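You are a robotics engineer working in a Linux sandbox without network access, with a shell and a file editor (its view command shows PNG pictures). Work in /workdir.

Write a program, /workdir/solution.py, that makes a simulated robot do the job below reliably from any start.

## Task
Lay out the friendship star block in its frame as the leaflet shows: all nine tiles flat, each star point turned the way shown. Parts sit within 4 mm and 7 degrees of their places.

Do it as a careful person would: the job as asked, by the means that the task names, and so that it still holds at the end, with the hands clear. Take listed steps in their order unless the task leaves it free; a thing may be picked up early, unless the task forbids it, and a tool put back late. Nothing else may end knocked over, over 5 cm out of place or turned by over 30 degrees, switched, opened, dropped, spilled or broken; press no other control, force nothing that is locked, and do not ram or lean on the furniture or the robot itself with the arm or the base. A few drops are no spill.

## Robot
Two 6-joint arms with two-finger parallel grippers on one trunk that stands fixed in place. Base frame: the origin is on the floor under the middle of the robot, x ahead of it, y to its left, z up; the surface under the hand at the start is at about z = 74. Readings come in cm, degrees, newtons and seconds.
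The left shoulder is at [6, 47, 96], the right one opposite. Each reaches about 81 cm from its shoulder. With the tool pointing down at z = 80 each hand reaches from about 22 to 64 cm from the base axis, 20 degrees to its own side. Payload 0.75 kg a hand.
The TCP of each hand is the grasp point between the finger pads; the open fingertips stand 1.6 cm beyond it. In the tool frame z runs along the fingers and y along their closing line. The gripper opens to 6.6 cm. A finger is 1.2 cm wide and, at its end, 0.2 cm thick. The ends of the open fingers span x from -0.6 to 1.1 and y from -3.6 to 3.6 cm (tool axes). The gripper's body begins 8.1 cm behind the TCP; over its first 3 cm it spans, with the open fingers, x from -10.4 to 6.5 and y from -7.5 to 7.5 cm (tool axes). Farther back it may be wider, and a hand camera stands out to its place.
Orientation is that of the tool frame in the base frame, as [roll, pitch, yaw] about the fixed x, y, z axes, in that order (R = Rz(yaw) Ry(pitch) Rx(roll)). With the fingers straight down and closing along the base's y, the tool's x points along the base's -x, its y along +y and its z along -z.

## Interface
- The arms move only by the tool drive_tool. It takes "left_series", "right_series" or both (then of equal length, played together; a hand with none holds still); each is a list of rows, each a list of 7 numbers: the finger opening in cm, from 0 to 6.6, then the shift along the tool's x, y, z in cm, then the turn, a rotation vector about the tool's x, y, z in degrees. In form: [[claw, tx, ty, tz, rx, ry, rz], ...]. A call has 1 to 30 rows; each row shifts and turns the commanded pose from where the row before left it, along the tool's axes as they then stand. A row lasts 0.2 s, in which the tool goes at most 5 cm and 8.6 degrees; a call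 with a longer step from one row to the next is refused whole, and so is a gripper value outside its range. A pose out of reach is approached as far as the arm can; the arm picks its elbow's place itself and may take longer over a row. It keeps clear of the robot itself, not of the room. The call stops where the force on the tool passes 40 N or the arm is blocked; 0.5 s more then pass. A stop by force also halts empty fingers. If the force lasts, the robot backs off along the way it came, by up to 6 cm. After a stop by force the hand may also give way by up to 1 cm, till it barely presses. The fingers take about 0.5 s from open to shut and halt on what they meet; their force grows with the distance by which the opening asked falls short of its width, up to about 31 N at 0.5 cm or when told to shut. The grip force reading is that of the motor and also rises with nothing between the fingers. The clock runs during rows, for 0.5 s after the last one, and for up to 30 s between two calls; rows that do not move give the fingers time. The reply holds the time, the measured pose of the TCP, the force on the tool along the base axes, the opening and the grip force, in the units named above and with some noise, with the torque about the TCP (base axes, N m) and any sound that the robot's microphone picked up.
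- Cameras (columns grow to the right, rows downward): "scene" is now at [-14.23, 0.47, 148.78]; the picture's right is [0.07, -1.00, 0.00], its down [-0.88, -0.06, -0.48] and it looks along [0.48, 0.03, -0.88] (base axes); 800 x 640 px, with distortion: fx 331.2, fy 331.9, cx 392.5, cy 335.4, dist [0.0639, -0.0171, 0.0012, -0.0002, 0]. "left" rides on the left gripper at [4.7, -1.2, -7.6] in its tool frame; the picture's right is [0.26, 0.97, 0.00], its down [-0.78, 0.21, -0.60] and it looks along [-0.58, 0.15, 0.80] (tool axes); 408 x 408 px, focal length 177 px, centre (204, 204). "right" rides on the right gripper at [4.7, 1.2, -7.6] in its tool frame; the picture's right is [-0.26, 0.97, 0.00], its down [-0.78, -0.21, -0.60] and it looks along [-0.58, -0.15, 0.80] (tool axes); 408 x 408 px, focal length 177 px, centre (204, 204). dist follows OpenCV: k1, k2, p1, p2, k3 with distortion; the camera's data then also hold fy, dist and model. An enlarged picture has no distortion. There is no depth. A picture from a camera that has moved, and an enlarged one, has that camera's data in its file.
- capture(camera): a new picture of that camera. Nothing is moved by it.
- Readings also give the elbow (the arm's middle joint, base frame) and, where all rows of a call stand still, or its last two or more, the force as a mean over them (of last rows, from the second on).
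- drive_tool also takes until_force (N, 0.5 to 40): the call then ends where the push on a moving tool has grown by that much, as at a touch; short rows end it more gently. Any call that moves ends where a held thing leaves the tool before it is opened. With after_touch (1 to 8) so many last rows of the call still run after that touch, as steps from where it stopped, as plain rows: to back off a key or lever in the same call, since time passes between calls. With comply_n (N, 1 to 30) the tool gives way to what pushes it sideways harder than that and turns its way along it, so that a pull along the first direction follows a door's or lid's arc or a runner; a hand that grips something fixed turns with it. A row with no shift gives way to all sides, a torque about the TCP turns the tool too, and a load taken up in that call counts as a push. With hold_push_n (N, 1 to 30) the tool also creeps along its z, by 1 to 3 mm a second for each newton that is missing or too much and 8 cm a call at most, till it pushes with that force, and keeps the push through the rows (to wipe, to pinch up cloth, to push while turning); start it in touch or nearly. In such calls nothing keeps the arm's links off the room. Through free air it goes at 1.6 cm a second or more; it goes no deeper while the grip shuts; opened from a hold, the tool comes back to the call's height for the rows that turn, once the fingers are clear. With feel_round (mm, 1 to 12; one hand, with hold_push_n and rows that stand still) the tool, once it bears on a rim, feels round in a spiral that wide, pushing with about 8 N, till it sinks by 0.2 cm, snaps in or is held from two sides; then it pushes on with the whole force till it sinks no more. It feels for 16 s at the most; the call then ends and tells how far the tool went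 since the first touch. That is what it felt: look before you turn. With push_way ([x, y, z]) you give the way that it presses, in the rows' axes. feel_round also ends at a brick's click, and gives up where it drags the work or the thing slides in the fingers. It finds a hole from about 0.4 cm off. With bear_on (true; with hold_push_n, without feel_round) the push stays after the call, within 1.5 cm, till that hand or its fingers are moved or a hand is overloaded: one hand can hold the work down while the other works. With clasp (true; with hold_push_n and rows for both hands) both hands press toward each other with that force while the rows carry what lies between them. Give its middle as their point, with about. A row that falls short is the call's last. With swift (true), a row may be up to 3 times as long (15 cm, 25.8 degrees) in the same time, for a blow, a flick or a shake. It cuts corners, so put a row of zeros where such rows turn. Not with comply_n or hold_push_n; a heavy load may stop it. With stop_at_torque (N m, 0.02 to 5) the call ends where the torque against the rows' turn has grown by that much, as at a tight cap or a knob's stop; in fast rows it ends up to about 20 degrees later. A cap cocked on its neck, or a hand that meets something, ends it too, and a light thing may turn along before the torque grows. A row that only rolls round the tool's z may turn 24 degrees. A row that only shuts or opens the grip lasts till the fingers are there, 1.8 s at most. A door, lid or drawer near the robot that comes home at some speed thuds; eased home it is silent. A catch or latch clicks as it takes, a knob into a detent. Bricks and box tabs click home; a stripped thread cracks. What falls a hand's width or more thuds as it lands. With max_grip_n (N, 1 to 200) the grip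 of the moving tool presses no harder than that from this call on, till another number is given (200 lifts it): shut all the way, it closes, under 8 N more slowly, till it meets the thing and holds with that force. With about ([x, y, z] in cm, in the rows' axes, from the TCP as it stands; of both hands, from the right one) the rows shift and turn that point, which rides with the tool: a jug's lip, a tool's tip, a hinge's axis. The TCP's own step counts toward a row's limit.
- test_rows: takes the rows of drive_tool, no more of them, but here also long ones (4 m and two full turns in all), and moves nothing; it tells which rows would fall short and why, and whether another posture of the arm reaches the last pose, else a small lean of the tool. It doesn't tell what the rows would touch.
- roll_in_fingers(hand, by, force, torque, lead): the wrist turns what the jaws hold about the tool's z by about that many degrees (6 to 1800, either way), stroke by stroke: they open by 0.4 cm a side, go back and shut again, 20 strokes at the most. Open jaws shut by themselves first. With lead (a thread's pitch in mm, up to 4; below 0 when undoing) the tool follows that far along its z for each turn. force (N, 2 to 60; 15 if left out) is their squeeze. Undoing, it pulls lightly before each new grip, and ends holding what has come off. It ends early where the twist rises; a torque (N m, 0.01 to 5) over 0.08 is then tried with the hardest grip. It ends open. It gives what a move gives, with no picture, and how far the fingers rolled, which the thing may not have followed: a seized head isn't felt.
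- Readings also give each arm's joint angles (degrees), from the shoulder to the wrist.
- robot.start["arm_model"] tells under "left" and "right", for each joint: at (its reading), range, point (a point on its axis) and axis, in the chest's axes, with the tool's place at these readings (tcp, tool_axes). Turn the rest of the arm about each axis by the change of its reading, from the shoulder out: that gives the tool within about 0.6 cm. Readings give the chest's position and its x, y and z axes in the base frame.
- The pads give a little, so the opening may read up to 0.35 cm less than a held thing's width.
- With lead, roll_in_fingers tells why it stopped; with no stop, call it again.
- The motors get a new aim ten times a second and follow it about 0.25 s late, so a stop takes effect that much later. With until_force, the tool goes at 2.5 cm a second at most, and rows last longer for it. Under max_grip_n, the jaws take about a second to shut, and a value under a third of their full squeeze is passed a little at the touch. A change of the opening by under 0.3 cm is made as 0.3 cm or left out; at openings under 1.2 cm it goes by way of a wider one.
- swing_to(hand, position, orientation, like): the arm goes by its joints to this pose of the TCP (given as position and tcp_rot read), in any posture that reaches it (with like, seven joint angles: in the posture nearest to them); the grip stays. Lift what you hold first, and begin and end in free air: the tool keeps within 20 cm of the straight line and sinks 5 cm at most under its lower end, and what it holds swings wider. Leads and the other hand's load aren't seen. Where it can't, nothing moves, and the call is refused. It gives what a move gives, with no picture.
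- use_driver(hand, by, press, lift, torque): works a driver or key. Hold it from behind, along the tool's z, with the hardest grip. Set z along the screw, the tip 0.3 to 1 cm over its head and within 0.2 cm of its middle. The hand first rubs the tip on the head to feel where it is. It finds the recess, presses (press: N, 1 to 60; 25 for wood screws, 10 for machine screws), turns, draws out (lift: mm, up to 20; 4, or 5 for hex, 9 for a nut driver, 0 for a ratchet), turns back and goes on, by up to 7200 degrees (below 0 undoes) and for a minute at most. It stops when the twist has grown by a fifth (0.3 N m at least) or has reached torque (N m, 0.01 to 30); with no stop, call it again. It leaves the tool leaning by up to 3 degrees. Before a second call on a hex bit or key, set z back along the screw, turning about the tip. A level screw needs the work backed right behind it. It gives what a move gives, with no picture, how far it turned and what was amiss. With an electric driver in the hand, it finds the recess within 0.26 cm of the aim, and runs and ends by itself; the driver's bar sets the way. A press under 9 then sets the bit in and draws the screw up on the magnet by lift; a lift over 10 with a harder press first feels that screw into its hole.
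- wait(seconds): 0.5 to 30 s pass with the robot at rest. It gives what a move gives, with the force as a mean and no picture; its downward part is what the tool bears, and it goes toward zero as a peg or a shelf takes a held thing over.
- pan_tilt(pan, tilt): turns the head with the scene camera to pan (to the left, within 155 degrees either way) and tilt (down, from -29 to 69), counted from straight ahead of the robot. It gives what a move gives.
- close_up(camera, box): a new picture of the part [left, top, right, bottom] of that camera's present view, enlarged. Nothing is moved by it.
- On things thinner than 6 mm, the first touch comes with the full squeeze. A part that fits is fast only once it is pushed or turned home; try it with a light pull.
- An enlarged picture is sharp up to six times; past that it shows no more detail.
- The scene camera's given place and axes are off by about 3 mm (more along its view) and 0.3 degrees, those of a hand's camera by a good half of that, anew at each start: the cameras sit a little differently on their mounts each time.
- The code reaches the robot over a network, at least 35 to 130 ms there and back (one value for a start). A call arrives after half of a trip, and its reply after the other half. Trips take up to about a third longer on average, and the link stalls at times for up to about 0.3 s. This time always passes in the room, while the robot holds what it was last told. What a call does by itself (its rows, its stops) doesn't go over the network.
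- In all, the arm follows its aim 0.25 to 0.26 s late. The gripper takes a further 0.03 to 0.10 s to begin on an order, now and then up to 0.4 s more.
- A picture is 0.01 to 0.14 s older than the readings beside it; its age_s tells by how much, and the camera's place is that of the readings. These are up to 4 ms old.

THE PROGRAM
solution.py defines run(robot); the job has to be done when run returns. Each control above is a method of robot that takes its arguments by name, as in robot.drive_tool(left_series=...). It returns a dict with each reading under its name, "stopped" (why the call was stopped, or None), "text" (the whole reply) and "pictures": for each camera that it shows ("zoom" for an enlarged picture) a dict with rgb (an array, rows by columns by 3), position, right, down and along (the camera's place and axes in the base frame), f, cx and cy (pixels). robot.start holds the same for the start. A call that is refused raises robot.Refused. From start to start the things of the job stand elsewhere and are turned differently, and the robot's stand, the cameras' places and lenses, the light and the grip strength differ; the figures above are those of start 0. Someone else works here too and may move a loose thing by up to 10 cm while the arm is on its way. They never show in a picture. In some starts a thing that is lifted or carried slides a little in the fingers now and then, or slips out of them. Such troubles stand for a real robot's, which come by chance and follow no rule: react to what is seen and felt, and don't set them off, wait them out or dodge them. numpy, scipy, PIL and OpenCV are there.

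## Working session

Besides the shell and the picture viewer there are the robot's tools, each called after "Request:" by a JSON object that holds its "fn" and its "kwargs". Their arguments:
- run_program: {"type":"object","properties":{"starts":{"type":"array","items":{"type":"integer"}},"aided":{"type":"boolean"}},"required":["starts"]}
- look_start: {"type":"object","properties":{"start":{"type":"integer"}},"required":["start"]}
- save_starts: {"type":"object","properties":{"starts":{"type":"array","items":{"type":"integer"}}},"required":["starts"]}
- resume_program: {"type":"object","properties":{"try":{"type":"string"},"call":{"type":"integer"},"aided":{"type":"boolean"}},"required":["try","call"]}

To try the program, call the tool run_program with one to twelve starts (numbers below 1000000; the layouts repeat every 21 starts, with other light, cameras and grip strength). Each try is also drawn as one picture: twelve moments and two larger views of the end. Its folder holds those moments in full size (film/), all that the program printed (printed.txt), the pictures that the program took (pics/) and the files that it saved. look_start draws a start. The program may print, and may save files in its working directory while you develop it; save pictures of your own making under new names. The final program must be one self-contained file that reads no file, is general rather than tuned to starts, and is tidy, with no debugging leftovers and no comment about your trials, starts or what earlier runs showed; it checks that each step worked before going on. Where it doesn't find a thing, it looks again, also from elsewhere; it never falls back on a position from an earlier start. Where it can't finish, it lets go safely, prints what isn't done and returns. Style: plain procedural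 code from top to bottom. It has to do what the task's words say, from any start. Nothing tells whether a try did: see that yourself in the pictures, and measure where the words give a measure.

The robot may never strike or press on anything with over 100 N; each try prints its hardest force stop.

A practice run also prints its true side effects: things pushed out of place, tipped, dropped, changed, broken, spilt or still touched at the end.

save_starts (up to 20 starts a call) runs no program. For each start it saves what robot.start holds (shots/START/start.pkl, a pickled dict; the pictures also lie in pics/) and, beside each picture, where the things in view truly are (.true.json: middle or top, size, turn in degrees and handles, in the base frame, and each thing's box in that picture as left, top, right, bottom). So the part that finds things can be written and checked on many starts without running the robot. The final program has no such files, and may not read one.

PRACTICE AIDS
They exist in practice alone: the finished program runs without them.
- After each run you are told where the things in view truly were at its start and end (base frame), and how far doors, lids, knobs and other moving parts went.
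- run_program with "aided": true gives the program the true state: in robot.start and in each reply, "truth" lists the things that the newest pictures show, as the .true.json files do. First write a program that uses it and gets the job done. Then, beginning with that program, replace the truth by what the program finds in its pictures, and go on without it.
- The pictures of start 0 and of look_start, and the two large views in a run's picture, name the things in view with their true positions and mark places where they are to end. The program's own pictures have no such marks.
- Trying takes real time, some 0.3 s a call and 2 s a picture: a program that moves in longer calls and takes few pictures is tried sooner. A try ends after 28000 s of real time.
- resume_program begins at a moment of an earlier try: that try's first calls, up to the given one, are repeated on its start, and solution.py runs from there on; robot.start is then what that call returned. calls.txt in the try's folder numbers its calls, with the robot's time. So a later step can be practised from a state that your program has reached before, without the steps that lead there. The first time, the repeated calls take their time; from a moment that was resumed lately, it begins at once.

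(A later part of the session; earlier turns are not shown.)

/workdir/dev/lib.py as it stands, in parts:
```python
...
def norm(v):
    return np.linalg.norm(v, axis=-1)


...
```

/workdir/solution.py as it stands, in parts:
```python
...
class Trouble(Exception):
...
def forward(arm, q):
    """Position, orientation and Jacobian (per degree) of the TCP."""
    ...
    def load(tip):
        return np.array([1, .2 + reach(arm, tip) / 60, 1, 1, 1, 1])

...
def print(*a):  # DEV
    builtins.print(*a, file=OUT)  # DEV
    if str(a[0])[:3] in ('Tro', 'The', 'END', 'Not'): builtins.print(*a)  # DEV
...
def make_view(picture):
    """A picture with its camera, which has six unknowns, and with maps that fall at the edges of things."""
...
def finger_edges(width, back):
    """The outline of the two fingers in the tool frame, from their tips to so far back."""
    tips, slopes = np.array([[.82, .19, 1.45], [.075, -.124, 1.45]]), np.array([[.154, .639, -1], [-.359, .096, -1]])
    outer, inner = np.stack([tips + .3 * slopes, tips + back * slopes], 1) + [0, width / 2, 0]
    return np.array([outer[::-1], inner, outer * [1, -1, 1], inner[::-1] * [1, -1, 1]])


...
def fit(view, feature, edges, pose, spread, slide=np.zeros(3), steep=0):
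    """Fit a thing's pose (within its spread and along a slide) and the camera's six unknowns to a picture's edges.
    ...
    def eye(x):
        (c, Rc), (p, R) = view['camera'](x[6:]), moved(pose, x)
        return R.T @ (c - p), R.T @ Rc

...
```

```bash
cd /workdir && grep -v "   see .* False" runs/028_start5007/log.txt | cut -c1-200 | sed -n 1,150p
```

```text
calibrated left [ 4.35 -1.55 -6.56] [0.61 0.94 0.83 1.  ] [ 0.38  0.13 -0.42  0.02] 6.59
calibrated right [ 4.87  1.22 -7.96] [1. 1. 1. 1.] [ 0.11  0.06 -0.11 -0.04] 6.59
star {1: np.float64(0.9730663863661504), -1: np.float64(0.85630503821327)}
survey [0. 0.] [43.85 -2.01] 2.1 9 
shift right point [ 33.57 -21.28  75.6 ] to [ 34.  -31.   75.6] cost 0.1 True
   see point 0 True [0.94 0.89 1.   1.  ] [-0.31  0.13  0.  ] -0.2 change [-0.03  0.07  0.   -0.9  -0.41 -0.51]
   see point -4 True [0.94 0.89 1.   1.  ] [-0.44  0.3   0.  ] 0.5 change [-0.13  0.07  0.01  0.01 -0.5  -2.65]
   see point 4 True [1.   0.83 0.83 1.  ] [-0.2  -0.02  0.  ] -0.8 change [ 0.05  0.05 -0.   -1.67 -0.28  1.97]
   see point -8 True [0.78 0.83 0.89 0.83] [-0.51  0.42  0.  ] 1.1 change [-0.19  0.04 -0.01  0.63 -0.58 -5.34]
   bias True [-0.03  0.07  0.   -0.9  -0.41 -0.51] [0.41 0.32 0.51 1.63 1.5  1.7 ]
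   lower 0 [-0.01 -0.03  0.11] trim -0.05
   grip 4.97 [-0.01  0.02  0.06]
   route [ 33.68 -20.81] [] [ 34. -31.]
survey [-0.16  0.06] [43.69 -1.95] 2.2 9 
pull [43.69 -1.95 74.  ] [ 41. -13.  74.] [-9.19  0.25  0.92]
   see frame 0 True [0.66 1.   0.62 0.   0.92 1.   0.64 1.  ] [ 0.35 -0.07  0.  ] 0.0 change [ 0.12  0.09  0.07 -1.68 -0.32  0.84]
   see frame -4 True [0.66 1.   0.62 0.   0.96 1.   0.64 1.  ] [0.42 0.12 0.  ] 1.5 change [ 0.02  0.07  0.09 -1.7  -0.31 -0.79]
   see frame 4 True [0.66 1.   0.62 0.   0.92 1.   0.64 1.  ] [ 0.27 -0.25  0.  ] -1.5 change [ 0.23  0.1   0.05 -1.66 -0.32  2.48]
   see frame -8 True [0.66 1.   0.64 0.   1.   1.   0.64 1.  ] [0.49 0.3  0.  ] 3.1 change [-0.08  0.06  0.1  -1.72 -0.3  -2.43]
   see frame 8 True [0.66 1.   0.62 0.   0.92 1.   0.64 1.  ] [ 0.18 -0.43  0.  ] -3.0 change [ 0.33  0.12  0.04 -1.64 -0.33  4.11]
   see frame -12 True [0.   0.96 0.4  0.   1.   1.   0.48 0.51] [0.03 0.63 0.  ] 3.5 change [-0.28  0.02  0.09 -0.85 -0.07 -6.03]
   see frame 12 True [0.66 0.89 0.36 0.   0.65 0.91 0.36 0.15] [ 0.58 -0.65  0.  ] -3.2 change [ 0.47  0.14  0.06 -2.15 -0.66  7.99]
   bias True [ 0.1   0.15  0.08 -2.54 -0.72  0.35] [0.37 0.27 0.53 0.23 0.62 0.98]
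   lower 0 [-0.15 -0.25  0.02] trim 0.12
   grip 2.81 [-0.1  -0.25  0.01]
survey [0.02 0.03] [ 40.65 -11.99] 4.6 9 
shift right corner [ 67.72 -29.57  75.6 ] to [ 60.  -31.   75.6] cost 1.0 True
   see corner 0 True [1. 1. 1. 1.] [-0.26 -0.4  -0.  ] 0.1 change [ 0.07 -0.05 -0.06  0.01  0.05  0.08]
   bias True [ 0.16  0.1   0.02 -2.53 -0.66  0.41] [0.38 0.28 0.53 0.27 0.61 0.92]
   lower 0 [0.11 0.05 0.48] trim 0.21
      sank [0.18 0.09 0.21]
      sank [ 0.13  0.06 -0.17]
   grip 4.97 [ 0.17  0.06 -0.21]
   route [ 66.65 -29.98] [] [ 60. -31.]
survey [-0.11 -0.17] [ 40.51 -12.19] 4.6 9 
shift right corner [62.09 -1.57 75.6 ] to [28.   5.  75.6] cost 2.4 True
   see corner 0 True [0.94 1.   0.28 1.  ] [ 0.44 -0.04  0.  ] 0.2 change [ 0.07  0.01  0.03 -0.01  0.08  0.1 ]
   bias True [ 0.21  0.11  0.05 -2.53 -0.58  0.5 ] [0.35 0.27 0.51 0.31 0.59 0.82]
   lower 0 [-0.07 -0.08 -0.08] trim -0.06
   grip 5.0 [-0.03  0.02 -0.03]
   route [61.95 -2.21] [] [28.  5.]
survey [ 0.11 -0.19] [ 40.74 -12.21] 4.6 9 
shift right corner [ 58.85 -19.29  75.6 ] to [ 51.  -28.   75.6] cost 0.3 True
   see corner 0 True [1. 1. 1. 1.] [-0.18 -0.05 -0.  ] -0.0 change [-0.   -0.02 -0.02 -0.02  0.1   0.  ]
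   bias True [ 0.19  0.09  0.03 -2.54 -0.48  0.49] [0.34 0.26 0.49 0.34 0.61 0.77]
   lower 0 [-0.05 -0.08  0.01] trim 0.03
   grip 4.97 [-0.08 -0.09 -0.1 ]
   route [ 57.73 -19.94] [] [ 51. -28.]
survey [ 0.02 -0.21] [ 40.65 -12.23] 4.6 9 
shift left centre [60.61  9.7  75.6 ] to [51.  13.  75.6] cost 1.3 True
   see centre 0 True [1.   0.89 0.39 1.  ] [ 0.45  0.01 -0.  ] 0.3 change [ 0.15 -0.86 -0.39 -0.1   0.01 -0.82]
   see centre -4 True [1.   1.   0.11 1.  ] [ 0.55 -0.08 -0.  ] -0.4 change [ 0.05 -0.88 -0.41  0.36 -0.15 -3.1 ]
   bias True [ 0.15 -0.86 -0.39 -0.1   0.01 -0.82] [0.47 0.34 0.56 1.54 1.37 1.59]
   lower 0 [ 0.12 -0.13  0.87] trim 0.12
Trouble: the hand does not come down where it should
survey [ 0.24 -0.21] [ 40.87 -12.23] 4.6 9 
shift left centre [60.85  9.7  75.6 ] to [51.  13.  75.6] cost 1.3 True
   see centre 0 True [0.94 0.11 1.   1.  ] [ 0.27  0.23 -0.  ] 0.3 change [ 0.12 -0.54 -0.29 -0.57 -0.79 -1.11]
   see centre -4 True [1.   0.89 0.89 0.67] [ 0.24  0.07 -0.  ] -0.2 change [ 0.04 -0.64 -0.33  0.11 -0.62 -3.67]
   see centre -8 True [0.72 0.67 0.56 0.56] [ 0.3   0.01 -0.  ] -0.4 change [ 0.01 -0.54 -0.29  0.39 -0.93 -6.87]
   bias True [ 0.04 -0.64 -0.33  0.11 -0.62 -3.67] [0.39 0.32 0.51 1.53 1.35 1.56]
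   see centre 0 True [1.   0.94 0.   0.89] [ 0.2  -0.04 -0.  ] -0.5 change [ 0.   -0.14 -0.06  0.06  0.31  0.43]
   bias True [ 0.05 -0.77 -0.39  0.08 -0.33 -3.06] [0.37 0.28 0.49 1.28 1.1  1.27]
   lower 0 [-0.07  0.04  0.77] trim 0.17
Trouble: the hand does not come down where it should
survey [ 0.46 -0.19] [ 41.09 -12.21] 4.6 9 
shift left centre [61.07  9.71 75.6 ] to [51.  13.  75.6] cost 1.3 True
   see centre 0 True [0.94 1.   0.06 1.  ] [ 0.37  0.1  -0.  ] 0.3 change [ 0.11 -0.73 -0.37 -0.64 -0.68 -1.09]
   see centre -4 True [1.   1.   0.06 0.94] [ 0.34 -0.   -0.  ] -0.5 change [ 0.01 -0.73 -0.38 -0.02 -0.8  -2.97]
   bias True [ 0.11 -0.73 -0.37 -0.64 -0.68 -1.09] [0.39 0.31 0.51 1.52 1.38 1.52]
   lower 0 [ 0.21 -0.15  0.85] trim 0.28
Trouble: the hand does not come down where it should
survey [ 0.65 -0.14] [ 41.27 -12.16] 4.6 9 
shift left centre [61.26  9.76 75.6 ] to [51.  13.  75.6] cost 1.3 True
   see centre 0 True [0.89 1.   0.   1.  ] [ 0.17  0.15 -0.  ] 0.3 change [ 0.09 -0.75 -0.39 -0.73 -0.48 -1.11]
   see centre -4 True [0.94 0.78 0.33 0.56] [ 0.08  0.07 -0.  ] -0.1 change [ 0.02 -0.63 -0.34 -0.23 -0.84 -3.93]
   bias True [ 0.09 -0.75 -0.39 -0.73 -0.48 -1.11] [0.39 0.31 0.51 1.52 1.39 1.5 ]
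   lower 0 [-0.06  0.01  0.79] trim 0.28
Trouble: the hand does not come down where it should
survey [ 0.73 -0.06] [ 41.36 -12.08] 4.6 9 
shift left centre [61.34  9.83 75.6 ] to [51.  13.  75.6] cost 1.3 True
   see centre 0 True [0.94 1.   0.   1.  ] [ 0.25  0.04 -0.  ] 0.3 change [ 0.08 -0.7  -0.36 -0.89 -0.75 -1.1 ]
   see centre -4 True [0.94 0.94 0.   1.  ] [ 0.2  -0.06 -0.  ] -0.5 change [-0.03 -0.71 -0.38 -0.22 -0.82 -2.87]
   bias True [ 0.08 -0.7  -0.36 -0.89 -0.75 -1.1 ] [0.39 0.31 0.51 1.52 1.41 1.51]
   lower 0 [-0.1   0.06  0.72] trim 0.22
Trouble: the hand does not come down where it should
survey [ 0.86 -0.04] [ 41.49 -12.06] 4.6 9 
shift left centre [61.45  9.87 75.6 ] to [51.  13.  75.6] cost 1.3 True
   see centre 0 True [0.94 0.94 0.06 1.  ] [ 0.18  0.06 -0.  ] 0.3 change [ 0.06 -0.68 -0.35 -1.09 -0.71 -0.98]
   see centre -4 True [1.   0.94 0.06 1.  ] [ 0.16 -0.06 -0.  ] -0.6 change [-0.04 -0.68 -0.36 -0.4  -0.87 -2.76]
   see centre 4 True [0.78 0.83 0.22 0.83] [ 0.12  0.01 -0.  ] 0.8 change [ 0.09 -0.62 -0.32 -1.27 -0.79  1.86]
   bias True [ 0.06 -0.68 -0.35 -1.09 -0.71 -0.98] [0.39 0.31 0.51 1.52 1.39 1.5 ]
   lower 0 [0.12 0.01 0.73] trim 0.15
Trouble: the hand does not come down where it should
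survey [ 0.95 -0.01] [ 41.58 -12.03] 4.6 9 
shift left centre [61.57  9.88 75.6 ] to [51.  13.  75.6] cost 1.3 True
   see centre 0 True [0.94 0.94 0.   1.  ] [ 0.07  0.06 -0.  ] 0.3 change [ 0.05 -0.7  -0.37 -1.05 -0.77 -1.05]
   see centre 4 True [0.83 0.61 0.33 0.72] [ 0.04 -0.   -0.  ] 0.7 change [ 0.07 -0.57 -0.31 -1.33 -1.13  2.07]
   bias True [ 0.05 -0.7  -0.37 -1.05 -0.77 -1.05] [0.39 0.31 0.51 1.53 1.43 1.5 ]
   lower 0 [-0.07  0.13  0.76] trim 0.19
Trouble: the hand does not come down where it should
survey [0.98 0.02] [ 41.61 -12.  ] 4.6 9 
shift left centre [61.6   9.93 75.6 ] to [51.  13.  75.6] cost 1.3 True
   see centre 0 True [1.   0.94 0.   1.  ] [ 0.03  0.05 -0.  ] 0.3 change [ 0.04 -0.67 -0.36 -1.1  -0.76 -1.05]
   bias True [ 0.04 -0.67 -0.36 -1.1  -0.76 -1.05] [0.39 0.31 0.51 1.54 1.45 1.5 ]
   lower 0 [-0.07  0.04  0.72] trim 0.19
Trouble: the hand does not come down where it should
survey [1.   0.04] [ 41.63 -11.97] 4.6 9 
shift left centre [61.61  9.95 75.6 ] to [51.  13.  75.6] cost 1.3 True
   see centre 0 True [0.89 1.   0.06 1.  ] [ 0.06 -0.01 -0.  ] 0.3 change [ 0.04 -0.68 -0.35 -1.11 -0.66 -1.05]
   see centre -4 True [0.94 1.   0.06 1.  ] [ 0.04 -0.1  -0.  ] -0.6 change [-0.07 -0.68 -0.37 -0.49 -0.77 -2.71]
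   see centre 4 True [0.78 0.67 0.39 0.72] [ 0.03 -0.05 -0.  ] 0.8 change [ 0.06 -0.59 -0.31 -1.39 -0.88  1.8 ]
   bias True [ 0.04 -0.68 -0.35 -1.11 -0.66 -1.05] [0.39 0.31 0.51 1.53 1.41 1.49]
   lower 0 [-0.02  0.06  0.73] trim 0.28
Trouble: the hand does not come down where it should
survey [1.03 0.04] [ 41.66 -11.98] 4.6 9 
shift left centre [61.63  9.95 75.6 ] to [51.  13.  75.6] cost 1.9 True
   see centre 0 True [1.   1.   0.06 1.  ] [ 0.18  0.   -0.  ] 0.4 change [ 0.06 -0.56 -0.3  -1.07 -0.81 -1.12]
   see centre -4 True [1.   0.89 0.39 1.  ] [-0.2   0.08 -0.  ] -0.4 change [-0.04 -0.59 -0.35  0.06 -0.32 -3.25]
   see centre -8 True [1.   1.   0.06 1.  ] [ 0.05 -0.23 -0.  ] -1.2 change [-0.15 -0.6  -0.35  0.97 -1.01 -4.94]
   bias True [-0.04 -0.59 -0.35  0.06 -0.32 -3.25] [0.39 0.34 0.53 1.62 1.31 1.65]
   lower 0 [ 0.08 -0.    0.51] trim 0.07
      sank [ 0.17 -0.09  0.5 ]
Trouble: the hand does not come down where it should
survey [0.93 0.08] [ 41.56 -11.94] 4.6 9 
shift left centre [61.55  9.98 75.6 ] to [51.  13.  75.6] cost 1.3 True
   see centre 0 True [0.89 0.94 0.   0.94] [ 0.12 -0.05 -0.  ] 0.1 change [ 0.01 -0.7  -0.38 -0.95 -0.77 -0.37]
   see centre 4 True [0.67 0.67 0.39 0.83] [ 0.04 -0.08 -0.  ] 0.5 change [ 0.03 -0.62 -0.34 -1.12 -0.86  2.62]
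   bias True [ 0.01 -0.7  -0.38 -0.95 -0.77 -0.37] [0.39 0.32 0.53 1.54 1.44 1.5 ]
   lower 0 [ 0.06 -0.    0.81] trim 0.22
Trouble: the hand does not come down where it should
survey [0.99 0.05] [ 41.62 -11.96] 4.6 9 
shift left centre [61.6   9.96 75.6 ] to [51.  13.  75.6] cost 1.3 True
   see centre 0 True [0.89 0.94 0.   1.  ] [ 0.1  -0.05 -0.  ] 0.4 change [ 0.04 -0.65 -0.35 -1.   -0.99 -1.16]
   bias True [ 0.04 -0.65 -0.35 -1.   -0.99 -1.16] [0.39 0.31 0.51 1.54 1.41 1.5 ]
   lower 0 [ 0.16 -0.02  0.71] trim 0.14
Trouble: the hand does not come down where it should
survey [1.04 0.03] [ 41.66 -11.99] 4.6 9 
shift left centre [61.65  9.93 75.6 ] to [51.  13.  75.6] cost 1.9 True
   see centre 0 True [1.   0.89 0.   1.  ] [ 0.13  0.03 -0.  ] 0.4 change [ 0.06 -0.54 -0.3  -1.12 -0.84 -1.16]
   see centre -4 True [1.   0.94 0.   1.  ] [ 0.05 -0.08 -0.  ] -0.4 change [-0.05 -0.56 -0.33 -0.07 -0.9  -3.07]
   see centre 4 True [1.   0.89 0.11 1.  ] [ 0.25  0.05 -0.  ] 1.1 change [ 0.14 -0.47 -0.25 -2.03 -1.05  1.13]
   bias True [ 0.06 -0.54 -0.3  -1.12 -0.84 -1.16] [0.39 0.33 0.53 1.56 1.29 1.61]
   lower 0 [ 0.   -0.05  0.51] trim -0.05
      sank [ 0.08 -0.11  0.53]
Trouble: the hand does not come down where it should
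survey [1.1  0.04] [ 41.73 -11.97] 4.6 9 
shift left centre [61.71  9.94 75.6 ] to [51.  13.  75.6] cost 1.9 True
   see centre 0 True [1.   1.   0.06 1.  ] [ 0.11  0.02 -0.  ] 0.3 change [ 0.05 -0.52 -0.28 -1.23 -0.97 -1.08]
   see centre -4 True [1.   1.   0.06 1.  ] [ 0.02 -0.1  -0.  ] -0.4 change [-0.06 -0.56 -0.32 -0.14 -0.99 -3.05]
```

```bash
cd /workdir && python - <<'EOF'
import cv2, numpy as np, glob
a = cv2.imread('runs/028_start5007/pics/000_left.png'); b = cv2.imread('runs/028_start5007/pics/000_right.png')
c = cv2.imread(sorted(glob.glob('runs/028_start5007/pics/*_left.png'))[1])
im = np.hstack([a, b, c]); im = (255 * (im / 255.) ** .7).astype(np.uint8)
cv2.imwrite('v.png', cv2.resize(im, None, fx=1.4, fy=1.4, interpolation=cv2.INTER_CUBIC))
EOF
grep -h "^calibrated" runs/0[12]*/log.txt | awk '{print}' | sort | uniq | wc -l; grep -H "^calibrated" runs/02*/log.txt | sed 's/runs\///; s/\/log.txt:calibrated//' | cut -c1-130; ls shots | wc -l; ls dev
```

```text
106
020_start0 left [ 4.91 -1.33 -8.03] [1.   1.   0.78 1.  ] [-0.1  -0.07  0.14 -0.01] 6.6
020_start0 right [ 4.72  1.34 -7.65] [0.83 0.94 1.   1.  ] [ 0.06  0.02 -0.08 -0.02] 6.6
020_start11 left [ 4.8  -1.28 -7.76] [1.   1.   0.94 1.  ] [-0.1  -0.03  0.06 -0.01] 6.6
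020_start11 right [ 4.46  1.31 -7.68] [1.   0.94 0.83 1.  ] [ 0.03  0.01  0.06 -0.01] 6.6
020_start16 left [ 4.51 -1.11 -7.59] [1. 1. 1. 1.] [-0.09 -0.05  0.13 -0.02] 6.6
020_start16 right [ 4.7   1.24 -7.65] [1. 1. 1. 1.] [-0.08 -0.02 -0.    0.  ] 6.6
020_start2 left [ 4.45 -1.3  -7.66] [1. 1. 1. 1.] [-0.16 -0.02  0.13  0.03] 6.61
020_start2 right [ 4.66  1.15 -7.52] [0.94 1.   1.   1.  ] [ 0.13  0.   -0.08 -0.03] 6.61
021_start0 left [ 4.91 -1.33 -8.03] [1.   1.   0.78 1.  ] [-0.1  -0.07  0.14 -0.01] 6.6
021_start0 right [ 4.72  1.34 -7.65] [0.83 0.94 1.   1.  ] [ 0.06  0.02 -0.08 -0.02] 6.6
021_start1 left [ 4.66 -1.32 -7.56] [0.17 0.5  0.39 0.67] [-0.43  0.02 -0.05 -0.05] 6.59
021_start1 right [ 4.67  1.41 -7.3 ] [0.94 1.   1.   1.  ] [ 0.13 -0.02 -0.07  0.01] 6.59
021_start1 left [ 4.65 -1.32 -7.55] [0.56 1.   0.83 1.  ] [-0.27 -0.05  0.34  0.03] 6.59
021_start1 left [ 4.78 -1.38 -7.63] [1.   1.   0.83 1.  ] [-0.17 -0.04  0.34 -0.03] 6.55
021_start14 left [ 4.57 -1.26 -7.59] [1.   1.   0.94 0.94] [-0.09 -0.03  0.1   0.04] 6.6
021_start14 right [ 4.54  1.39 -7.59] [1. 1. 1. 1.] [ 0.06  0.06 -0.08 -0.01] 6.6
021_start17 left [ 4.52 -1.05 -7.53] [1. 1. 1. 1.] [-0.07 -0.01  0.01  0.04] 6.59
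021_start17 right [ 4.61  1.31 -7.67] [1. 1. 1. 1.] [ 0.18  0.03 -0.12 -0.05] 6.59
021_start5 left [ 4.8  -1.25 -7.68] [1.   1.   0.89 0.89] [-0.05 -0.03  0.13  0.04] 6.6
021_start5 right [ 4.67  1.13 -7.68] [0.94 0.94 1.   1.  ] [ 0.32  0.05 -0.13 -0.04] 6.6
021_start9 left [ 4.65 -1.42 -7.56] [1.   1.   0.89 1.  ] [-0.14 -0.02  0.27  0.04] 6.59
021_start9 right [ 4.65  1.2  -7.47] [1.   1.   0.94 1.  ] [ 0.05  0.06 -0.03 -0.01] 6.59
023_start1007 left [ 4.45 -1.02 -7.4 ] [1.   1.   1.   0.89] [ 0.01 -0.01 -0.02  0.02] 6.6
023_start1007 right [ 4.66  1.26 -7.6 ] [1. 1. 1. 1.] [ 0.15  0.02 -0.13 -0.03] 6.6
024_start1007 left [ 4.45 -1.02 -7.4 ] [1.   1.   1.   0.89] [ 0.01 -0.01 -0.02  0.02] 6.6
024_start1007 right [ 4.66  1.26 -7.6 ] [1. 1. 1. 1.] [ 0.15  0.02 -0.13 -0.03] 6.6
024_start2003 left [ 4.76 -1.32 -7.69] [1.   1.   0.94 1.  ] [-0.09 -0.03  0.13  0.05] 6.61
024_start2003 right [ 4.78  1.3  -7.75] [0.94 1.   1.   1.  ] [ 0.18  0.05 -0.09 -0.06] 6.61
024_start2004 left [ 4.68 -1.24 -7.54] [1. 1. 1. 1.] [-0.06  0.01  0.04 -0.03] 6.61
024_start2004 right [ 4.92  1.15 -7.63] [0.94 1.   1.   1.  ] [ 0.15  0.05 -0.08 -0.05] 6.61
024_start2005 left [ 4.83 -1.14 -7.87] [1.   1.   1.   0.94] [ 0.01 -0.03 -0.02 -0.03] 6.61
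024_start2005 right [ 4.81  1.27 -7.53] [0.83 1.   1.   1.  ] [ 0.13  0.04 -0.09 -0.05] 6.61
024_start2006 left [ 4.67 -1.4  -7.61] [1.   1.   0.72 1.  ] [-0.08 -0.01  0.16  0.03] 6.61
024_start2006 right [ 4.95  1.32 -7.81] [0.89 1.   1.   1.  ] [ 0.16 -0.06 -0.09 -0.01] 6.61
024_start2007 left [ 4.52 -1.25 -7.43] [1. 1. 1. 1.] [-0.13  0.01  0.1  -0.04] 6.6
024_start2007 right [ 4.64  1.24 -7.68] [0.94 1.   1.   1.  ] [ 0.08  0.04 -0.09 -0.04] 6.6
024_start2008 left [ 4.56 -1.39 -7.55] [1.   1.   0.94 1.  ] [-0.15 -0.05  0.29  0.04] 6.59
024_start2008 right [ 4.8   1.08 -7.7 ] [0.89 0.94 1.   1.  ] [ 0.04  0.03 -0.04 -0.02] 6.59
024_start2009 left [ 4.43 -1.06 -7.45] [0.83 1.   1.   1.  ] [-0.11 -0.02  0.16  0.06] 6.59
024_start2009 right [ 4.67  1.13 -7.38] [1. 1. 1. 1.] [ 0.05  0.   -0.04 -0.  ] 6.59
024_start2010 left [ 4.65 -1.1  -7.85] [1. 1. 1. 1.] [-0.05 -0.04  0.01 -0.05] 6.6
024_start2010 right [ 4.78  1.07 -7.49] [1. 1. 1. 1.] [ 0.13  0.03 -0.1  -0.04] 6.6
024_start2011 left [ 4.7  -1.18 -7.55] [1.   1.   0.94 1.  ] [-0.06 -0.03  0.1   0.01] 6.6
024_start2011 right [ 5.01  1.18 -7.61] [0.89 1.   1.   1.  ] [ 0.16  0.03 -0.12 -0.06] 6.6
024_start2012 left [ 4.71 -1.22 -7.55] [1. 1. 1. 1.] [-0.09 -0.04  0.17  0.01] 6.59
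024_start2012 right [ 4.72  1.19 -7.65] [1. 1. 1. 1.] [ 0.2   0.02 -0.12 -0.04] 6.59
024_start2013 left [ 4.68 -1.25 -7.52] [1. 1. 1. 1.] [-0.15 -0.04  0.19  0.04] 6.6
024_start2013 right [ 4.89  1.31 -7.69] [0.72 1.   1.   1.  ] [ 0.57  0.04 -0.16 -0.04] 6.6
025_start3003 left [ 4.79 -1.24 -7.75] [1.   1.   0.89 1.  ] [-0.07 -0.06  0.11 -0.01] 6.59
025_start3003 right [ 4.59  1.03 -7.62] [0.94 1.   0.89 1.  ] [ 0.07  0.04 -0.08 -0.01] 6.59
025_start3004 left [ 4.59 -1.27 -7.55] [1. 1. 1. 1.] [-0.1  -0.03  0.1   0.03] 6.6
025_start3004 right [ 4.36  1.21 -7.46] [1. 1. 1. 1.] [-0.09 -0.   -0.03 -0.  ] 6.6
025_start3005 left [ 4.82 -1.25 -7.35] [1.   1.   0.94 1.  ] [-0.11 -0.02  0.26  0.04] 6.61
025_start3005 right [ 4.61  1.2  -7.61] [1. 1. 1. 1.] [ 0.   -0.02 -0.06 -0.02] 6.61
025_start3006 left [ 4.55 -1.19 -7.69] [1. 1. 1. 1.] [-0.1  -0.03  0.05 -0.03] 6.6
025_start3006 right [ 4.48  1.17 -7.22] [1. 1. 1. 1.] [ 0.17  0.04 -0.13 -0.02] 6.6
025_start3007 left [ 4.45 -1.35 -7.48] [1.   1.   0.94 1.  ] [-0.13 -0.03  0.09  0.06] 6.59
025_start3007 right [ 4.81  1.01 -7.45] [1. 1. 1. 1.] [ 0.04  0.01 -0.05 -0.01] 6.59
025_start3008 left [ 4.75 -1.02 -7.72] [1. 1. 1. 1.] [-0.03 -0.02 -0.03  0.01] 6.61
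025_start3008 right [ 4.81  1.27 -7.79] [0.89 1.   1.   1.  ] [-0.03  0.01 -0.05 -0.04] 6.61
025_start3009 left [ 4.48 -1.09 -7.48] [1.   1.   1.   0.94] [-0.09 -0.04  0.08  0.08] 6.6
025_start3009 right [ 4.78  1.14 -7.62] [0.89 1.   1.   1.  ] [ 0.25  0.07 -0.13 -0.04] 6.6
025_start3010 left [ 4.75 -1.17 -7.66] [1.   1.   0.89 1.  ] [-0.08 -0.04  0.08  0.06] 6.6
025_start3010 right [ 4.43  1.21 -7.51] [1. 1. 1. 1.] [ 0.03  0.02 -0.02 -0.01] 6.6
025_start3011 left [ 4.54 -1.17 -7.41] [0.89 1.   1.   1.  ] [-0.11 -0.    0.1   0.03] 6.6
025_start3011 right [ 4.69  1.38 -7.79] [1. 1. 1. 1.] [ 0.03  0.   -0.07 -0.03] 6.6
025_start3012 left [ 4.79 -1.38 -7.31] [1.   1.   0.89 1.  ] [-0.05 -0.02  0.24  0.03] 6.6
025_start3012 right [ 4.52  1.28 -7.7 ] [1.   1.   0.89 1.  ] [ 0.23  0.04 -0.16 -0.04] 6.6
025_start3022 left [ 4.91 -1.31 -7.78] [1. 1. 1. 1.] [-0.03 -0.02  0.06  0.1 ] 6.59
025_start3022 right [ 4.71  1.01 -7.56] [1.   0.94 1.   1.  ] [ 0.12  0.06 -0.08 -0.01] 6.59
025_start3023 left [ 4.41 -1.25 -7.34] [0.83 1.   0.89 0.94] [ 0.34  0.07 -0.55 -0.03] 6.6
025_start3023 right [ 4.72  1.22 -7.87] [0.89 1.   1.   1.  ] [ 0.25  0.04 -0.19 -0.07] 6.6
028_start5007 left [ 4.35 -1.55 -6.56] [0.61 0.94 0.83 1.  ] [ 0.38  0.13 -0.42  0.02] 6.59
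028_start5007 right [ 4.87  1.22 -7.96] [1. 1. 1. 1.] [ 0.11  0.06 -0.11 -0.04] 6.59
20
base1.py
drops.pkl
endcheck.py
final_v1.py
final_v2.py
kin.py
lean.pkl
lib.py
margins.py
oldlib.py
ov.py
p1_arm.py
p2_see.py
p3_job.py
p3_job.v4.py
plot.py
sheet.py
t1.py
t10.py
t11.py
t12.py
t13.py
t14.py
t15.py
t16.py
t2.py
t20.py
t21.py
t22.py
t23.py
t24.py
t25.py
t26.py
t3.py
t30.py
t31.py
t32.py
t33.py
t34.py
t35.py
t36.py
t4.py
t40.py
t41.py
t42.py
t43.py
t44.py
t45.py
t46.py
t47.py
t48.py
t49.py
t5.py
t6.py
t7.py
t8.py
t9.py
unused.py
vis0.py
x1.py
x2.py
x_head.py
```

View /workdir/v.png

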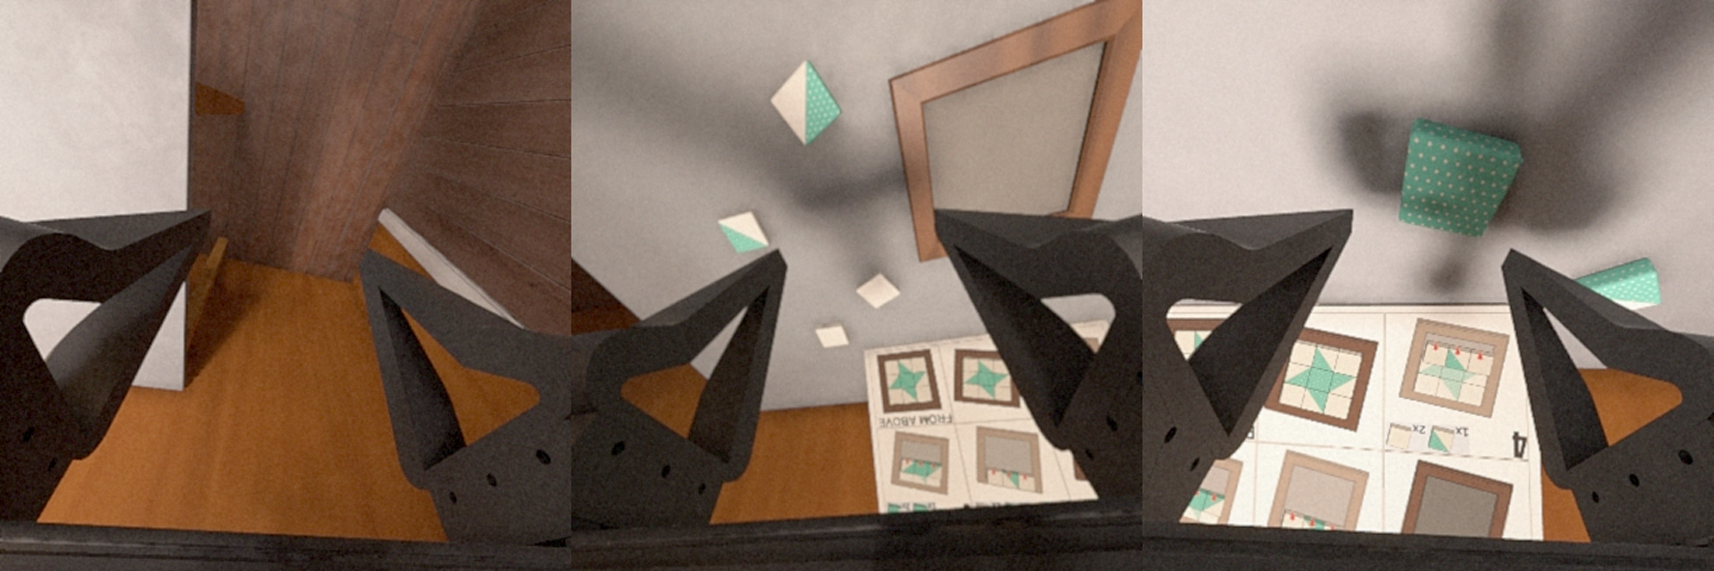

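```bash
cd /workdir && nproc && cat > dev/t50.py <<'EOF'
import sys, pickle, glob, json, cv2, numpy as np
sys.path.insert(0, '/workdir')
import solution as S
from multiprocessing import Pool
np.set_printoptions(precision=2, suppress=True, linewidth=200)
def cal(pic, mount, width, steep):
    view = S.make_view(pic); view['camera'] = lambda x: mount
    pose, _, _, shares = S.fit(view, 'dark', lambda eye: S.finger_edges(width, 3), (np.zeros(3), np.eye(3)), [.25, .2, .35, .2, .2, .2], steep=steep)
    b, ok, seen = view['out']
    return mount[0] - pose[0], shares, np.median(b, 1), (b * ok)
def one(run):
    LOG = pickle.load(open(run + '/log.pkl', 'rb'))
    res = {}
    for e in LOG:
        if e[0] == 'look' and e[1]['opening'] == S.OPEN:
            arm, pic = e[1], dict(e[2]); h = arm['hand']
            if len(res.get(h, [])) > 9: continue
            pic['rgb'] = cv2.imdecode(pic['rgb'], 1)
            view = S.make_view(pic)
            (c, Rc), (p, R, _) = view['camera'](np.zeros(6)), S.forward(arm, arm['q'])
            mount = R.T @ (c - p), R.T @ Rc
            if h not in res:
                rgb = cv2.imread(run + '/pics/000_%s.png' % h)[..., ::-1].copy()
                res[h] = [cal(dict(pic, rgb=rgb), mount, 6.6, 0) + (mount,)]
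            res[h].append(cal(pic, mount, arm['width'], 0) + (mount,))
    return run, res
if __name__ == '__main__':
    runs = sorted(glob.glob('runs/02[0145]_*') + glob.glob('runs/028_*'))
    out = Pool(4).map(one, runs)
    pickle.dump(out, open('tmp/cal.pkl', 'wb'))
    for run, res in out:
        for h, r in res.items():
            P = np.array([x[0] for x in r]); med = np.median(P[1:], 0)
            print(run[5:], h, len(r), 'med', med, 'start off', P[0] - med, 'sh %.2f b %.2f' % (r[0][1].min(), r[0][2].min()), '| later max', abs(P[1:] - med).max(0), 'sh %.2f b %.2f' % (min(x[1].min() for x in r[1:]), min(x[2].min() for x in r[1:])))
EOF
time python dev/t50.py
```

```text
2
020_start0 right 10 med [ 4.72  1.34 -7.65] start off [ 0.01  0.   -0.01] sh 0.83 b 0.30 | later max [0.01 0.01 0.03] sh 0.72 b 0.21
020_start0 left 10 med [ 4.92 -1.35 -8.03] start off [-0.    0.02  0.  ] sh 0.89 b 0.55 | later max [0.15 0.05 0.99] sh 0.28 b 0.02
020_start11 left 10 med [ 4.82 -1.27 -7.78] start off [-0.01 -0.01  0.02] sh 0.94 b 0.33 | later max [0.02 0.02 0.03] sh 0.06 b 0.00
020_start11 right 5 med [ 4.46  1.31 -7.71] start off [-0.01  0.    0.03] sh 0.83 b 0.37 | later max [0.01 0.   0.01] sh 0.78 b 0.10
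020_start16 right 10 med [ 4.7   1.24 -7.65] start off [-0.01  0.01 -0.  ] sh 0.89 b 0.18 | later max [0.02 0.03 0.05] sh 0.61 b 0.08
020_start16 left 7 med [ 4.52 -1.1  -7.61] start off [-0.    0.    0.02] sh 1.00 b 0.30 | later max [0.03 0.01 0.04] sh 0.39 b 0.06
020_start2 right 10 med [ 4.65  1.12 -7.48] start off [-0.01  0.01 -0.03] sh 0.94 b 0.48 | later max [0.27 0.26 0.65] sh 0.50 b 0.03
020_start2 left 9 med [ 4.46 -1.28 -7.65] start off [-0.    0.01 -0.  ] sh 1.00 b 0.47 | later max [0.01 0.01 0.1 ] sh 0.22 b 0.02
021_start0 right 10 med [ 4.73  1.33 -7.66] start off [ 0.01 -0.    0.01] sh 0.83 b 0.30 | later max [0.02 0.01 0.02] sh 0.67 b 0.11
021_start0 left 8 med [ 4.91 -1.34 -8.03] start off [-0.01 -0.   -0.  ] sh 0.83 b 0.55 | later max [0.02 0.02 0.02] sh 0.17 b 0.04
021_start1 right 10 med [ 4.67  1.41 -7.29] start off [ 0.01  0.01 -0.01] sh 1.00 b 0.28 | later max [0.02 0.01 0.06] sh 0.39 b 0.08
021_start1 left 8 med [ 4.79 -1.38 -7.65] start off [-0.44 -0.2   1.19] sh 0.00 b 0.02 | later max [0.01 0.02 0.03] sh 0.39 b 0.09
021_start14 right 10 med [ 4.55  1.37 -7.59] start off [-0.01  0.01 -0.01] sh 1.00 b 0.30 | later max [0.24 0.27 0.63] sh 0.22 b 0.04
021_start14 left 8 med [ 4.58 -1.26 -7.59] start off [ 0.   -0.    0.01] sh 0.94 b 0.19 | later max [0.02 0.01 0.04] sh 0.56 b 0.09
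021_start17 right 10 med [ 4.62  1.3  -7.69] start off [ 0.01 -0.01  0.01] sh 1.00 b 0.46 | later max [0.02 0.03 0.03] sh 0.39 b 0.01
021_start17 left 8 med [ 4.54 -1.04 -7.57] start off [-0.02 -0.01  0.03] sh 1.00 b 0.38 | later max [0.38 0.23 1.05] sh 0.06 b 0.00
021_start5 left 10 med [ 4.79 -1.24 -7.68] start off [-0.   -0.03  0.01] sh 0.89 b 0.18 | later max [0.03 0.02 0.05] sh 0.67 b 0.06
021_start5 right 6 med [ 4.68  1.13 -7.69] start off [-0.   -0.    0.02] sh 0.94 b 0.26 | later max [0.01 0.01 0.03] sh 0.67 b 0.09
021_start9 right 10 med [ 4.66  1.2  -7.5 ] start off [-0.    0.01  0.02] sh 0.94 b 0.38 | later max [0.01 0.01 0.03] sh 0.72 b 0.05
021_start9 left 7 med [ 4.67 -1.42 -7.57] start off [ 0.01 -0.    0.  ] sh 0.89 b 0.34 | later max [0.08 0.03 0.27] sh 0.33 b 0.02
024_start1007 right 10 med [ 4.66  1.25 -7.61] start off [-0.01  0.    0.  ] sh 0.94 b 0.42 | later max [0.03 0.02 0.02] sh 0.61 b 0.08
024_start1007 left 6 med [ 4.45 -1.01 -7.41] start off [ 0.01 -0.01  0.01] sh 0.89 b 0.28 | later max [0.02 0.01 0.04] sh 0.33 b 0.07
024_start2003 right 10 med [ 4.79  1.3  -7.74] start off [-0.   -0.01  0.02] sh 1.00 b 0.50 | later max [0.44 0.2  1.31] sh 0.39 b 0.06
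024_start2003 left 10 med [ 4.75 -1.31 -7.69] start off [ 0.01 -0.    0.02] sh 0.94 b 0.34 | later max [0.03 0.02 0.05] sh 0.33 b 0.10
024_start2004 right 10 med [ 4.92  1.14 -7.64] start off [-0.01  0.    0.02] sh 0.94 b 0.41 | later max [0.19 0.21 0.56] sh 0.39 b 0.04
024_start2004 left 7 med [ 4.68 -1.24 -7.52] start off [0.01 0.01 0.  ] sh 1.00 b 0.45 | later max [0.05 0.04 0.24] sh 0.28 b 0.03
024_start2005 right 10 med [ 4.82  1.26 -7.53] start off [-0.    0.    0.02] sh 0.83 b 0.35 | later max [0.02 0.02 0.06] sh 0.39 b 0.09
024_start2005 left 10 med [ 4.84 -1.13 -7.88] start off [-0.    0.    0.04] sh 0.94 b 0.25 | later max [0.04 0.04 0.07] sh 0.61 b 0.07
024_start2006 left 10 med [ 4.67 -1.4  -7.58] start off [-0. -0. -0.] sh 0.89 b 0.46 | later max [0.02 0.05 0.14] sh 0.33 b 0.04
024_start2006 right 6 med [ 4.95  1.31 -7.81] start off [ 0.01 -0.    0.01] sh 0.89 b 0.26 | later max [0.02 0.02 0.02] sh 0.83 b 0.13
024_start2007 right 10 med [ 4.64  1.24 -7.69] start off [-0.   -0.    0.01] sh 0.94 b 0.41 | later max [0.27 0.29 0.57] sh 0.17 b 0.01
024_start2007 left 8 med [ 4.54 -1.25 -7.46] start off [-0.01 -0.01  0.03] sh 1.00 b 0.34 | later max [0.04 0.02 0.07] sh 0.17 b 0.05
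024_start2008 right 10 med [ 4.81  1.08 -7.7 ] start off [ 0.01  0.01 -0.01] sh 0.89 b 0.35 | later max [0.02 0.02 0.02] sh 0.61 b 0.06
024_start2008 left 8 med [ 4.58 -1.39 -7.56] start off [ 0. -0.  0.] sh 0.94 b 0.44 | later max [0.02 0.04 0.06] sh 0.06 b 0.10
024_start2009 right 10 med [ 4.68  1.12 -7.39] start off [ 0.    0.01 -0.01] sh 1.00 b 0.40 | later max [0.02 0.02 0.07] sh 0.50 b 0.08
024_start2009 left 8 med [ 4.45 -1.06 -7.45] start off [ 0.01 -0.   -0.  ] sh 0.89 b 0.36 | later max [0.05 0.01 0.07] sh 0.06 b 0.12
024_start2010 right 10 med [ 4.79  1.06 -7.49] start off [0.   0.01 0.01] sh 1.00 b 0.47 | later max [0.02 0.03 0.06] sh 0.89 b 0.15
024_start2010 left 10 med [ 4.66 -1.09 -7.89] start off [-0.01  0.    0.04] sh 1.00 b 0.49 | later max [0.01 0.01 0.03] sh 0.50 b 0.08
024_start2011 right 10 med [ 5.01  1.18 -7.62] start off [0.   0.02 0.02] sh 0.94 b 0.27 | later max [0.01 0.02 0.05] sh 0.44 b 0.00
024_start2011 left 8 med [ 4.71 -1.18 -7.55] start off [ 0.01 -0.    0.02] sh 0.94 b 0.49 | later max [0.01 0.01 0.03] sh 0.56 b 0.03
024_start2012 right 10 med [ 4.73  1.2  -7.7 ] start off [-0.   -0.01  0.03] sh 1.00 b 0.30 | later max [0.01 0.02 0.04] sh 0.22 b 0.01
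024_start2012 left 7 med [ 4.71 -1.22 -7.57] start off [-0.   -0.01 -0.01] sh 0.94 b 0.36 | later max [0.4  0.21 1.09] sh 0.11 b 0.01
024_start2013 right 10 med [ 4.88  1.31 -7.68] start off [ 0.01 -0.   -0.01] sh 0.67 b 0.53 | later max [0.43 0.19 1.31] sh 0.00 b 0.01
024_start2013 left 7 med [ 4.7  -1.24 -7.55] start off [-0.   -0.    0.04] sh 1.00 b 0.42 | later max [0.01 0.01 0.02] sh 0.89 b 0.04
025_start3003 right 10 med [ 4.6   1.04 -7.64] start off [-0.   -0.    0.01] sh 0.89 b 0.39 | later max [0.01 0.02 0.03] sh 0.50 b 0.01
025_start3003 left 7 med [ 4.82 -1.25 -7.78] start off [ 0.01 -0.03  0.04] sh 0.89 b 0.40 | later max [0.02 0.02 0.05] sh 0.28 b 0.04
025_start3004 right 10 med [ 4.36  1.21 -7.49] start off [-0.    0.    0.03] sh 1.00 b 0.48 | later max [0.26 0.32 0.73] sh 0.22 b 0.02
025_start3004 left 8 med [ 4.6  -1.27 -7.56] start off [-0.01 -0.    0.02] sh 1.00 b 0.43 | later max [0.01 0.03 0.02] sh 0.33 b 0.03
025_start3005 right 10 med [ 4.59  1.19 -7.59] start off [-0.01  0.02 -0.01] sh 1.00 b 0.39 | later max [0.02 0.02 0.05] sh 0.44 b 0.03
025_start3005 left 9 med [ 4.84 -1.23 -7.34] start off [ 0.   -0.01  0.02] sh 0.94 b 0.28 | later max [0.01 0.01 0.04] sh 0.00 b 0.03
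025_start3006 right 10 med [ 4.48  1.16 -7.23] start off [-0.01  0.01  0.01] sh 1.00 b 0.32 | later max [0.01 0.01 0.02] sh 0.56 b 0.10
025_start3006 left 7 med [ 4.55 -1.17 -7.7 ] start off [ 0.01 -0.01  0.02] sh 1.00 b 0.32 | later max [0.02 0.01 0.04] sh 0.67 b 0.07
025_start3007 right 10 med [ 4.81  1.02 -7.47] start off [ 0.01 -0.    0.  ] sh 1.00 b 0.49 | later max [0.01 0.01 0.01] sh 0.56 b 0.03
025_start3007 left 8 med [ 4.47 -1.35 -7.45] start off [ 0.   -0.01 -0.03] sh 0.94 b 0.42 | later max [0.02 0.02 0.04] sh 0.00 b 0.07
025_start3008 left 10 med [ 4.75 -1.   -7.69] start off [-0.   -0.01 -0.01] sh 1.00 b 0.46 | later max [0.02 0.02 0.04] sh 0.72 b 0.04
025_start3008 right 6 med [ 4.82  1.26 -7.78] start off [-0.    0.    0.02] sh 0.89 b 0.46 | later max [0.02 0.01 0.06] sh 0.50 b 0.06
025_start3009 right 10 med [ 4.78  1.13 -7.64] start off [-0.    0.    0.02] sh 0.83 b 0.41 | later max [0.03 0.02 0.02] sh 0.44 b 0.08
025_start3009 left 10 med [ 4.5  -1.07 -7.5 ] start off [0.01 0.03 0.03] sh 0.94 b 0.35 | later max [0.02 0.04 0.04] sh 0.89 b 0.05
025_start3010 right 10 med [ 4.44  1.22 -7.51] start off [ 0.   -0.    0.01] sh 1.00 b 0.42 | later max [0.02 0.01 0.05] sh 0.78 b 0.14
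025_start3010 left 8 med [ 4.77 -1.15 -7.66] start off [-0.   -0.    0.01] sh 0.89 b 0.50 | later max [0.02 0.01 0.01] sh 0.89 b 0.12
025_start3011 right 10 med [ 4.69  1.37 -7.83] start off [-0.02 -0.01  0.03] sh 1.00 b 0.32 | later max [0.19 0.24 0.84] sh 0.56 b 0.03
025_start3011 left 10 med [ 4.54 -1.17 -7.42] start off [ 0.   -0.01  0.01] sh 0.89 b 0.45 | later max [0.02 0.01 0.03] sh 0.50 b 0.13
025_start3012 right 10 med [ 4.52  1.27 -7.71] start off [-0.    0.    0.01] sh 0.89 b 0.47 | later max [0.17 0.27 0.95] sh 0.22 b 0.03
025_start3012 left 7 med [ 4.82 -1.36 -7.33] start off [-0.02 -0.02  0.02] sh 0.78 b 0.31 | later max [0.03 0.02 0.03] sh 0.17 b 0.01
025_start3022 right 10 med [ 4.73  1.02 -7.58] start off [ 0.   -0.01  0.01] sh 0.94 b 0.40 | later max [0.02 0.03 0.03] sh 0.61 b 0.20
025_start3022 left 8 med [ 4.92 -1.29 -7.81] start off [-0.   -0.01  0.02] sh 1.00 b 0.26 | later max [0.02 0.02 0.05] sh 0.78 b 0.06
025_start3023 right 10 med [ 4.71  1.21 -7.87] start off [-0.    0.   -0.01] sh 0.89 b 0.37 | later max [0.01 0.04 0.04] sh 0.39 b 0.04
025_start3023 left 6 med [ 4.44 -1.23 -7.29] start off [-0.02 -0.01 -0.05] sh 0.83 b 0.43 | later max [0.01 0.01 0.04] sh 0.33 b 0.08
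028_start5007 right 6 med [ 4.89  1.22 -7.96] start off [-0.01  0.   -0.02] sh 1.00 b 0.32 | later max [0.02 0.03 0.04] sh 0.72 b 0.13
028_start5007 left 10 med [ 4.79 -1.36 -7.82] start off [-0.42 -0.19  1.25] sh 0.61 b 0.13 | later max [0.02 0.02 0.01] sh 0.89 b 0.40
real	0m24.983s
user	0m48.463s
sys	0m0.653s
```

```bash
cd /workdir && cat > dev/t51.py <<'EOF'
import pickle, numpy as np
np.set_printoptions(precision=2, suppress=True, linewidth=200)
out = pickle.load(open('tmp/cal.pkl', 'rb'))
for steep in (.012, .05, .1, .15, .2):
    good, bad, worst = [], [], []
    for run, res in out:
        for h, r in res.items():
            P = np.array([x[0] for x in r]); med = np.median(P[1:], 0)
            q = np.array([(x[3] > steep).mean(1).min() for x in r]); err = np.linalg.norm(P - med, axis=1)
            good += list(q[err < .15]); bad += list(q[err >= .15])
            best, e = .4, np.linalg.norm(r[0][4][0] - med)
            es = []
            for k in range(len(r)):
                if q[k] > best: best, e = q[k], err[k]
                if k: es.append(e)
            worst.append(max(es))
    print(steep, 'good', len(good), np.percentile(good, [5, 25, 50, 75]), 'bad', len(bad), np.sort(bad)[::-1][:8], 'worst used', np.sort(worst)[::-1][:5])
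print('nominal error', np.std([np.median([x[0] for x in r[1:]], 0) - r[0][4][0] for run, res in out for r in res.values()], 0))
EOF
python dev/t51.py
```

```text
0.012 good 603 [0.39 0.72 0.89 0.94] bad 18 [0.78 0.61 0.61 0.56 0.5  0.44 0.39 0.39] worst used [0.06 0.06 0.05 0.05 0.04]
0.05 good 603 [0.33 0.67 0.83 0.94] bad 18 [0.61 0.5  0.39 0.33 0.22 0.17 0.17 0.17] worst used [0.06 0.06 0.05 0.05 0.05]
0.1 good 603 [0.22 0.5  0.72 0.89] bad 18 [0.61 0.5  0.39 0.17 0.17 0.17 0.11 0.11] worst used [0.18 0.06 0.06 0.05 0.05]
0.15 good 603 [0.11 0.39 0.61 0.89] bad 18 [0.5  0.44 0.39 0.17 0.17 0.11 0.11 0.06] worst used [0.18 0.06 0.06 0.06 0.05]
0.2 good 603 [0.06 0.33 0.56 0.83] bad 18 [0.5  0.39 0.39 0.17 0.17 0.11 0.06 0.06] worst used [0.23 0.18 0.09 0.06 0.06]
nominal error [0.16 0.14 0.17]
```

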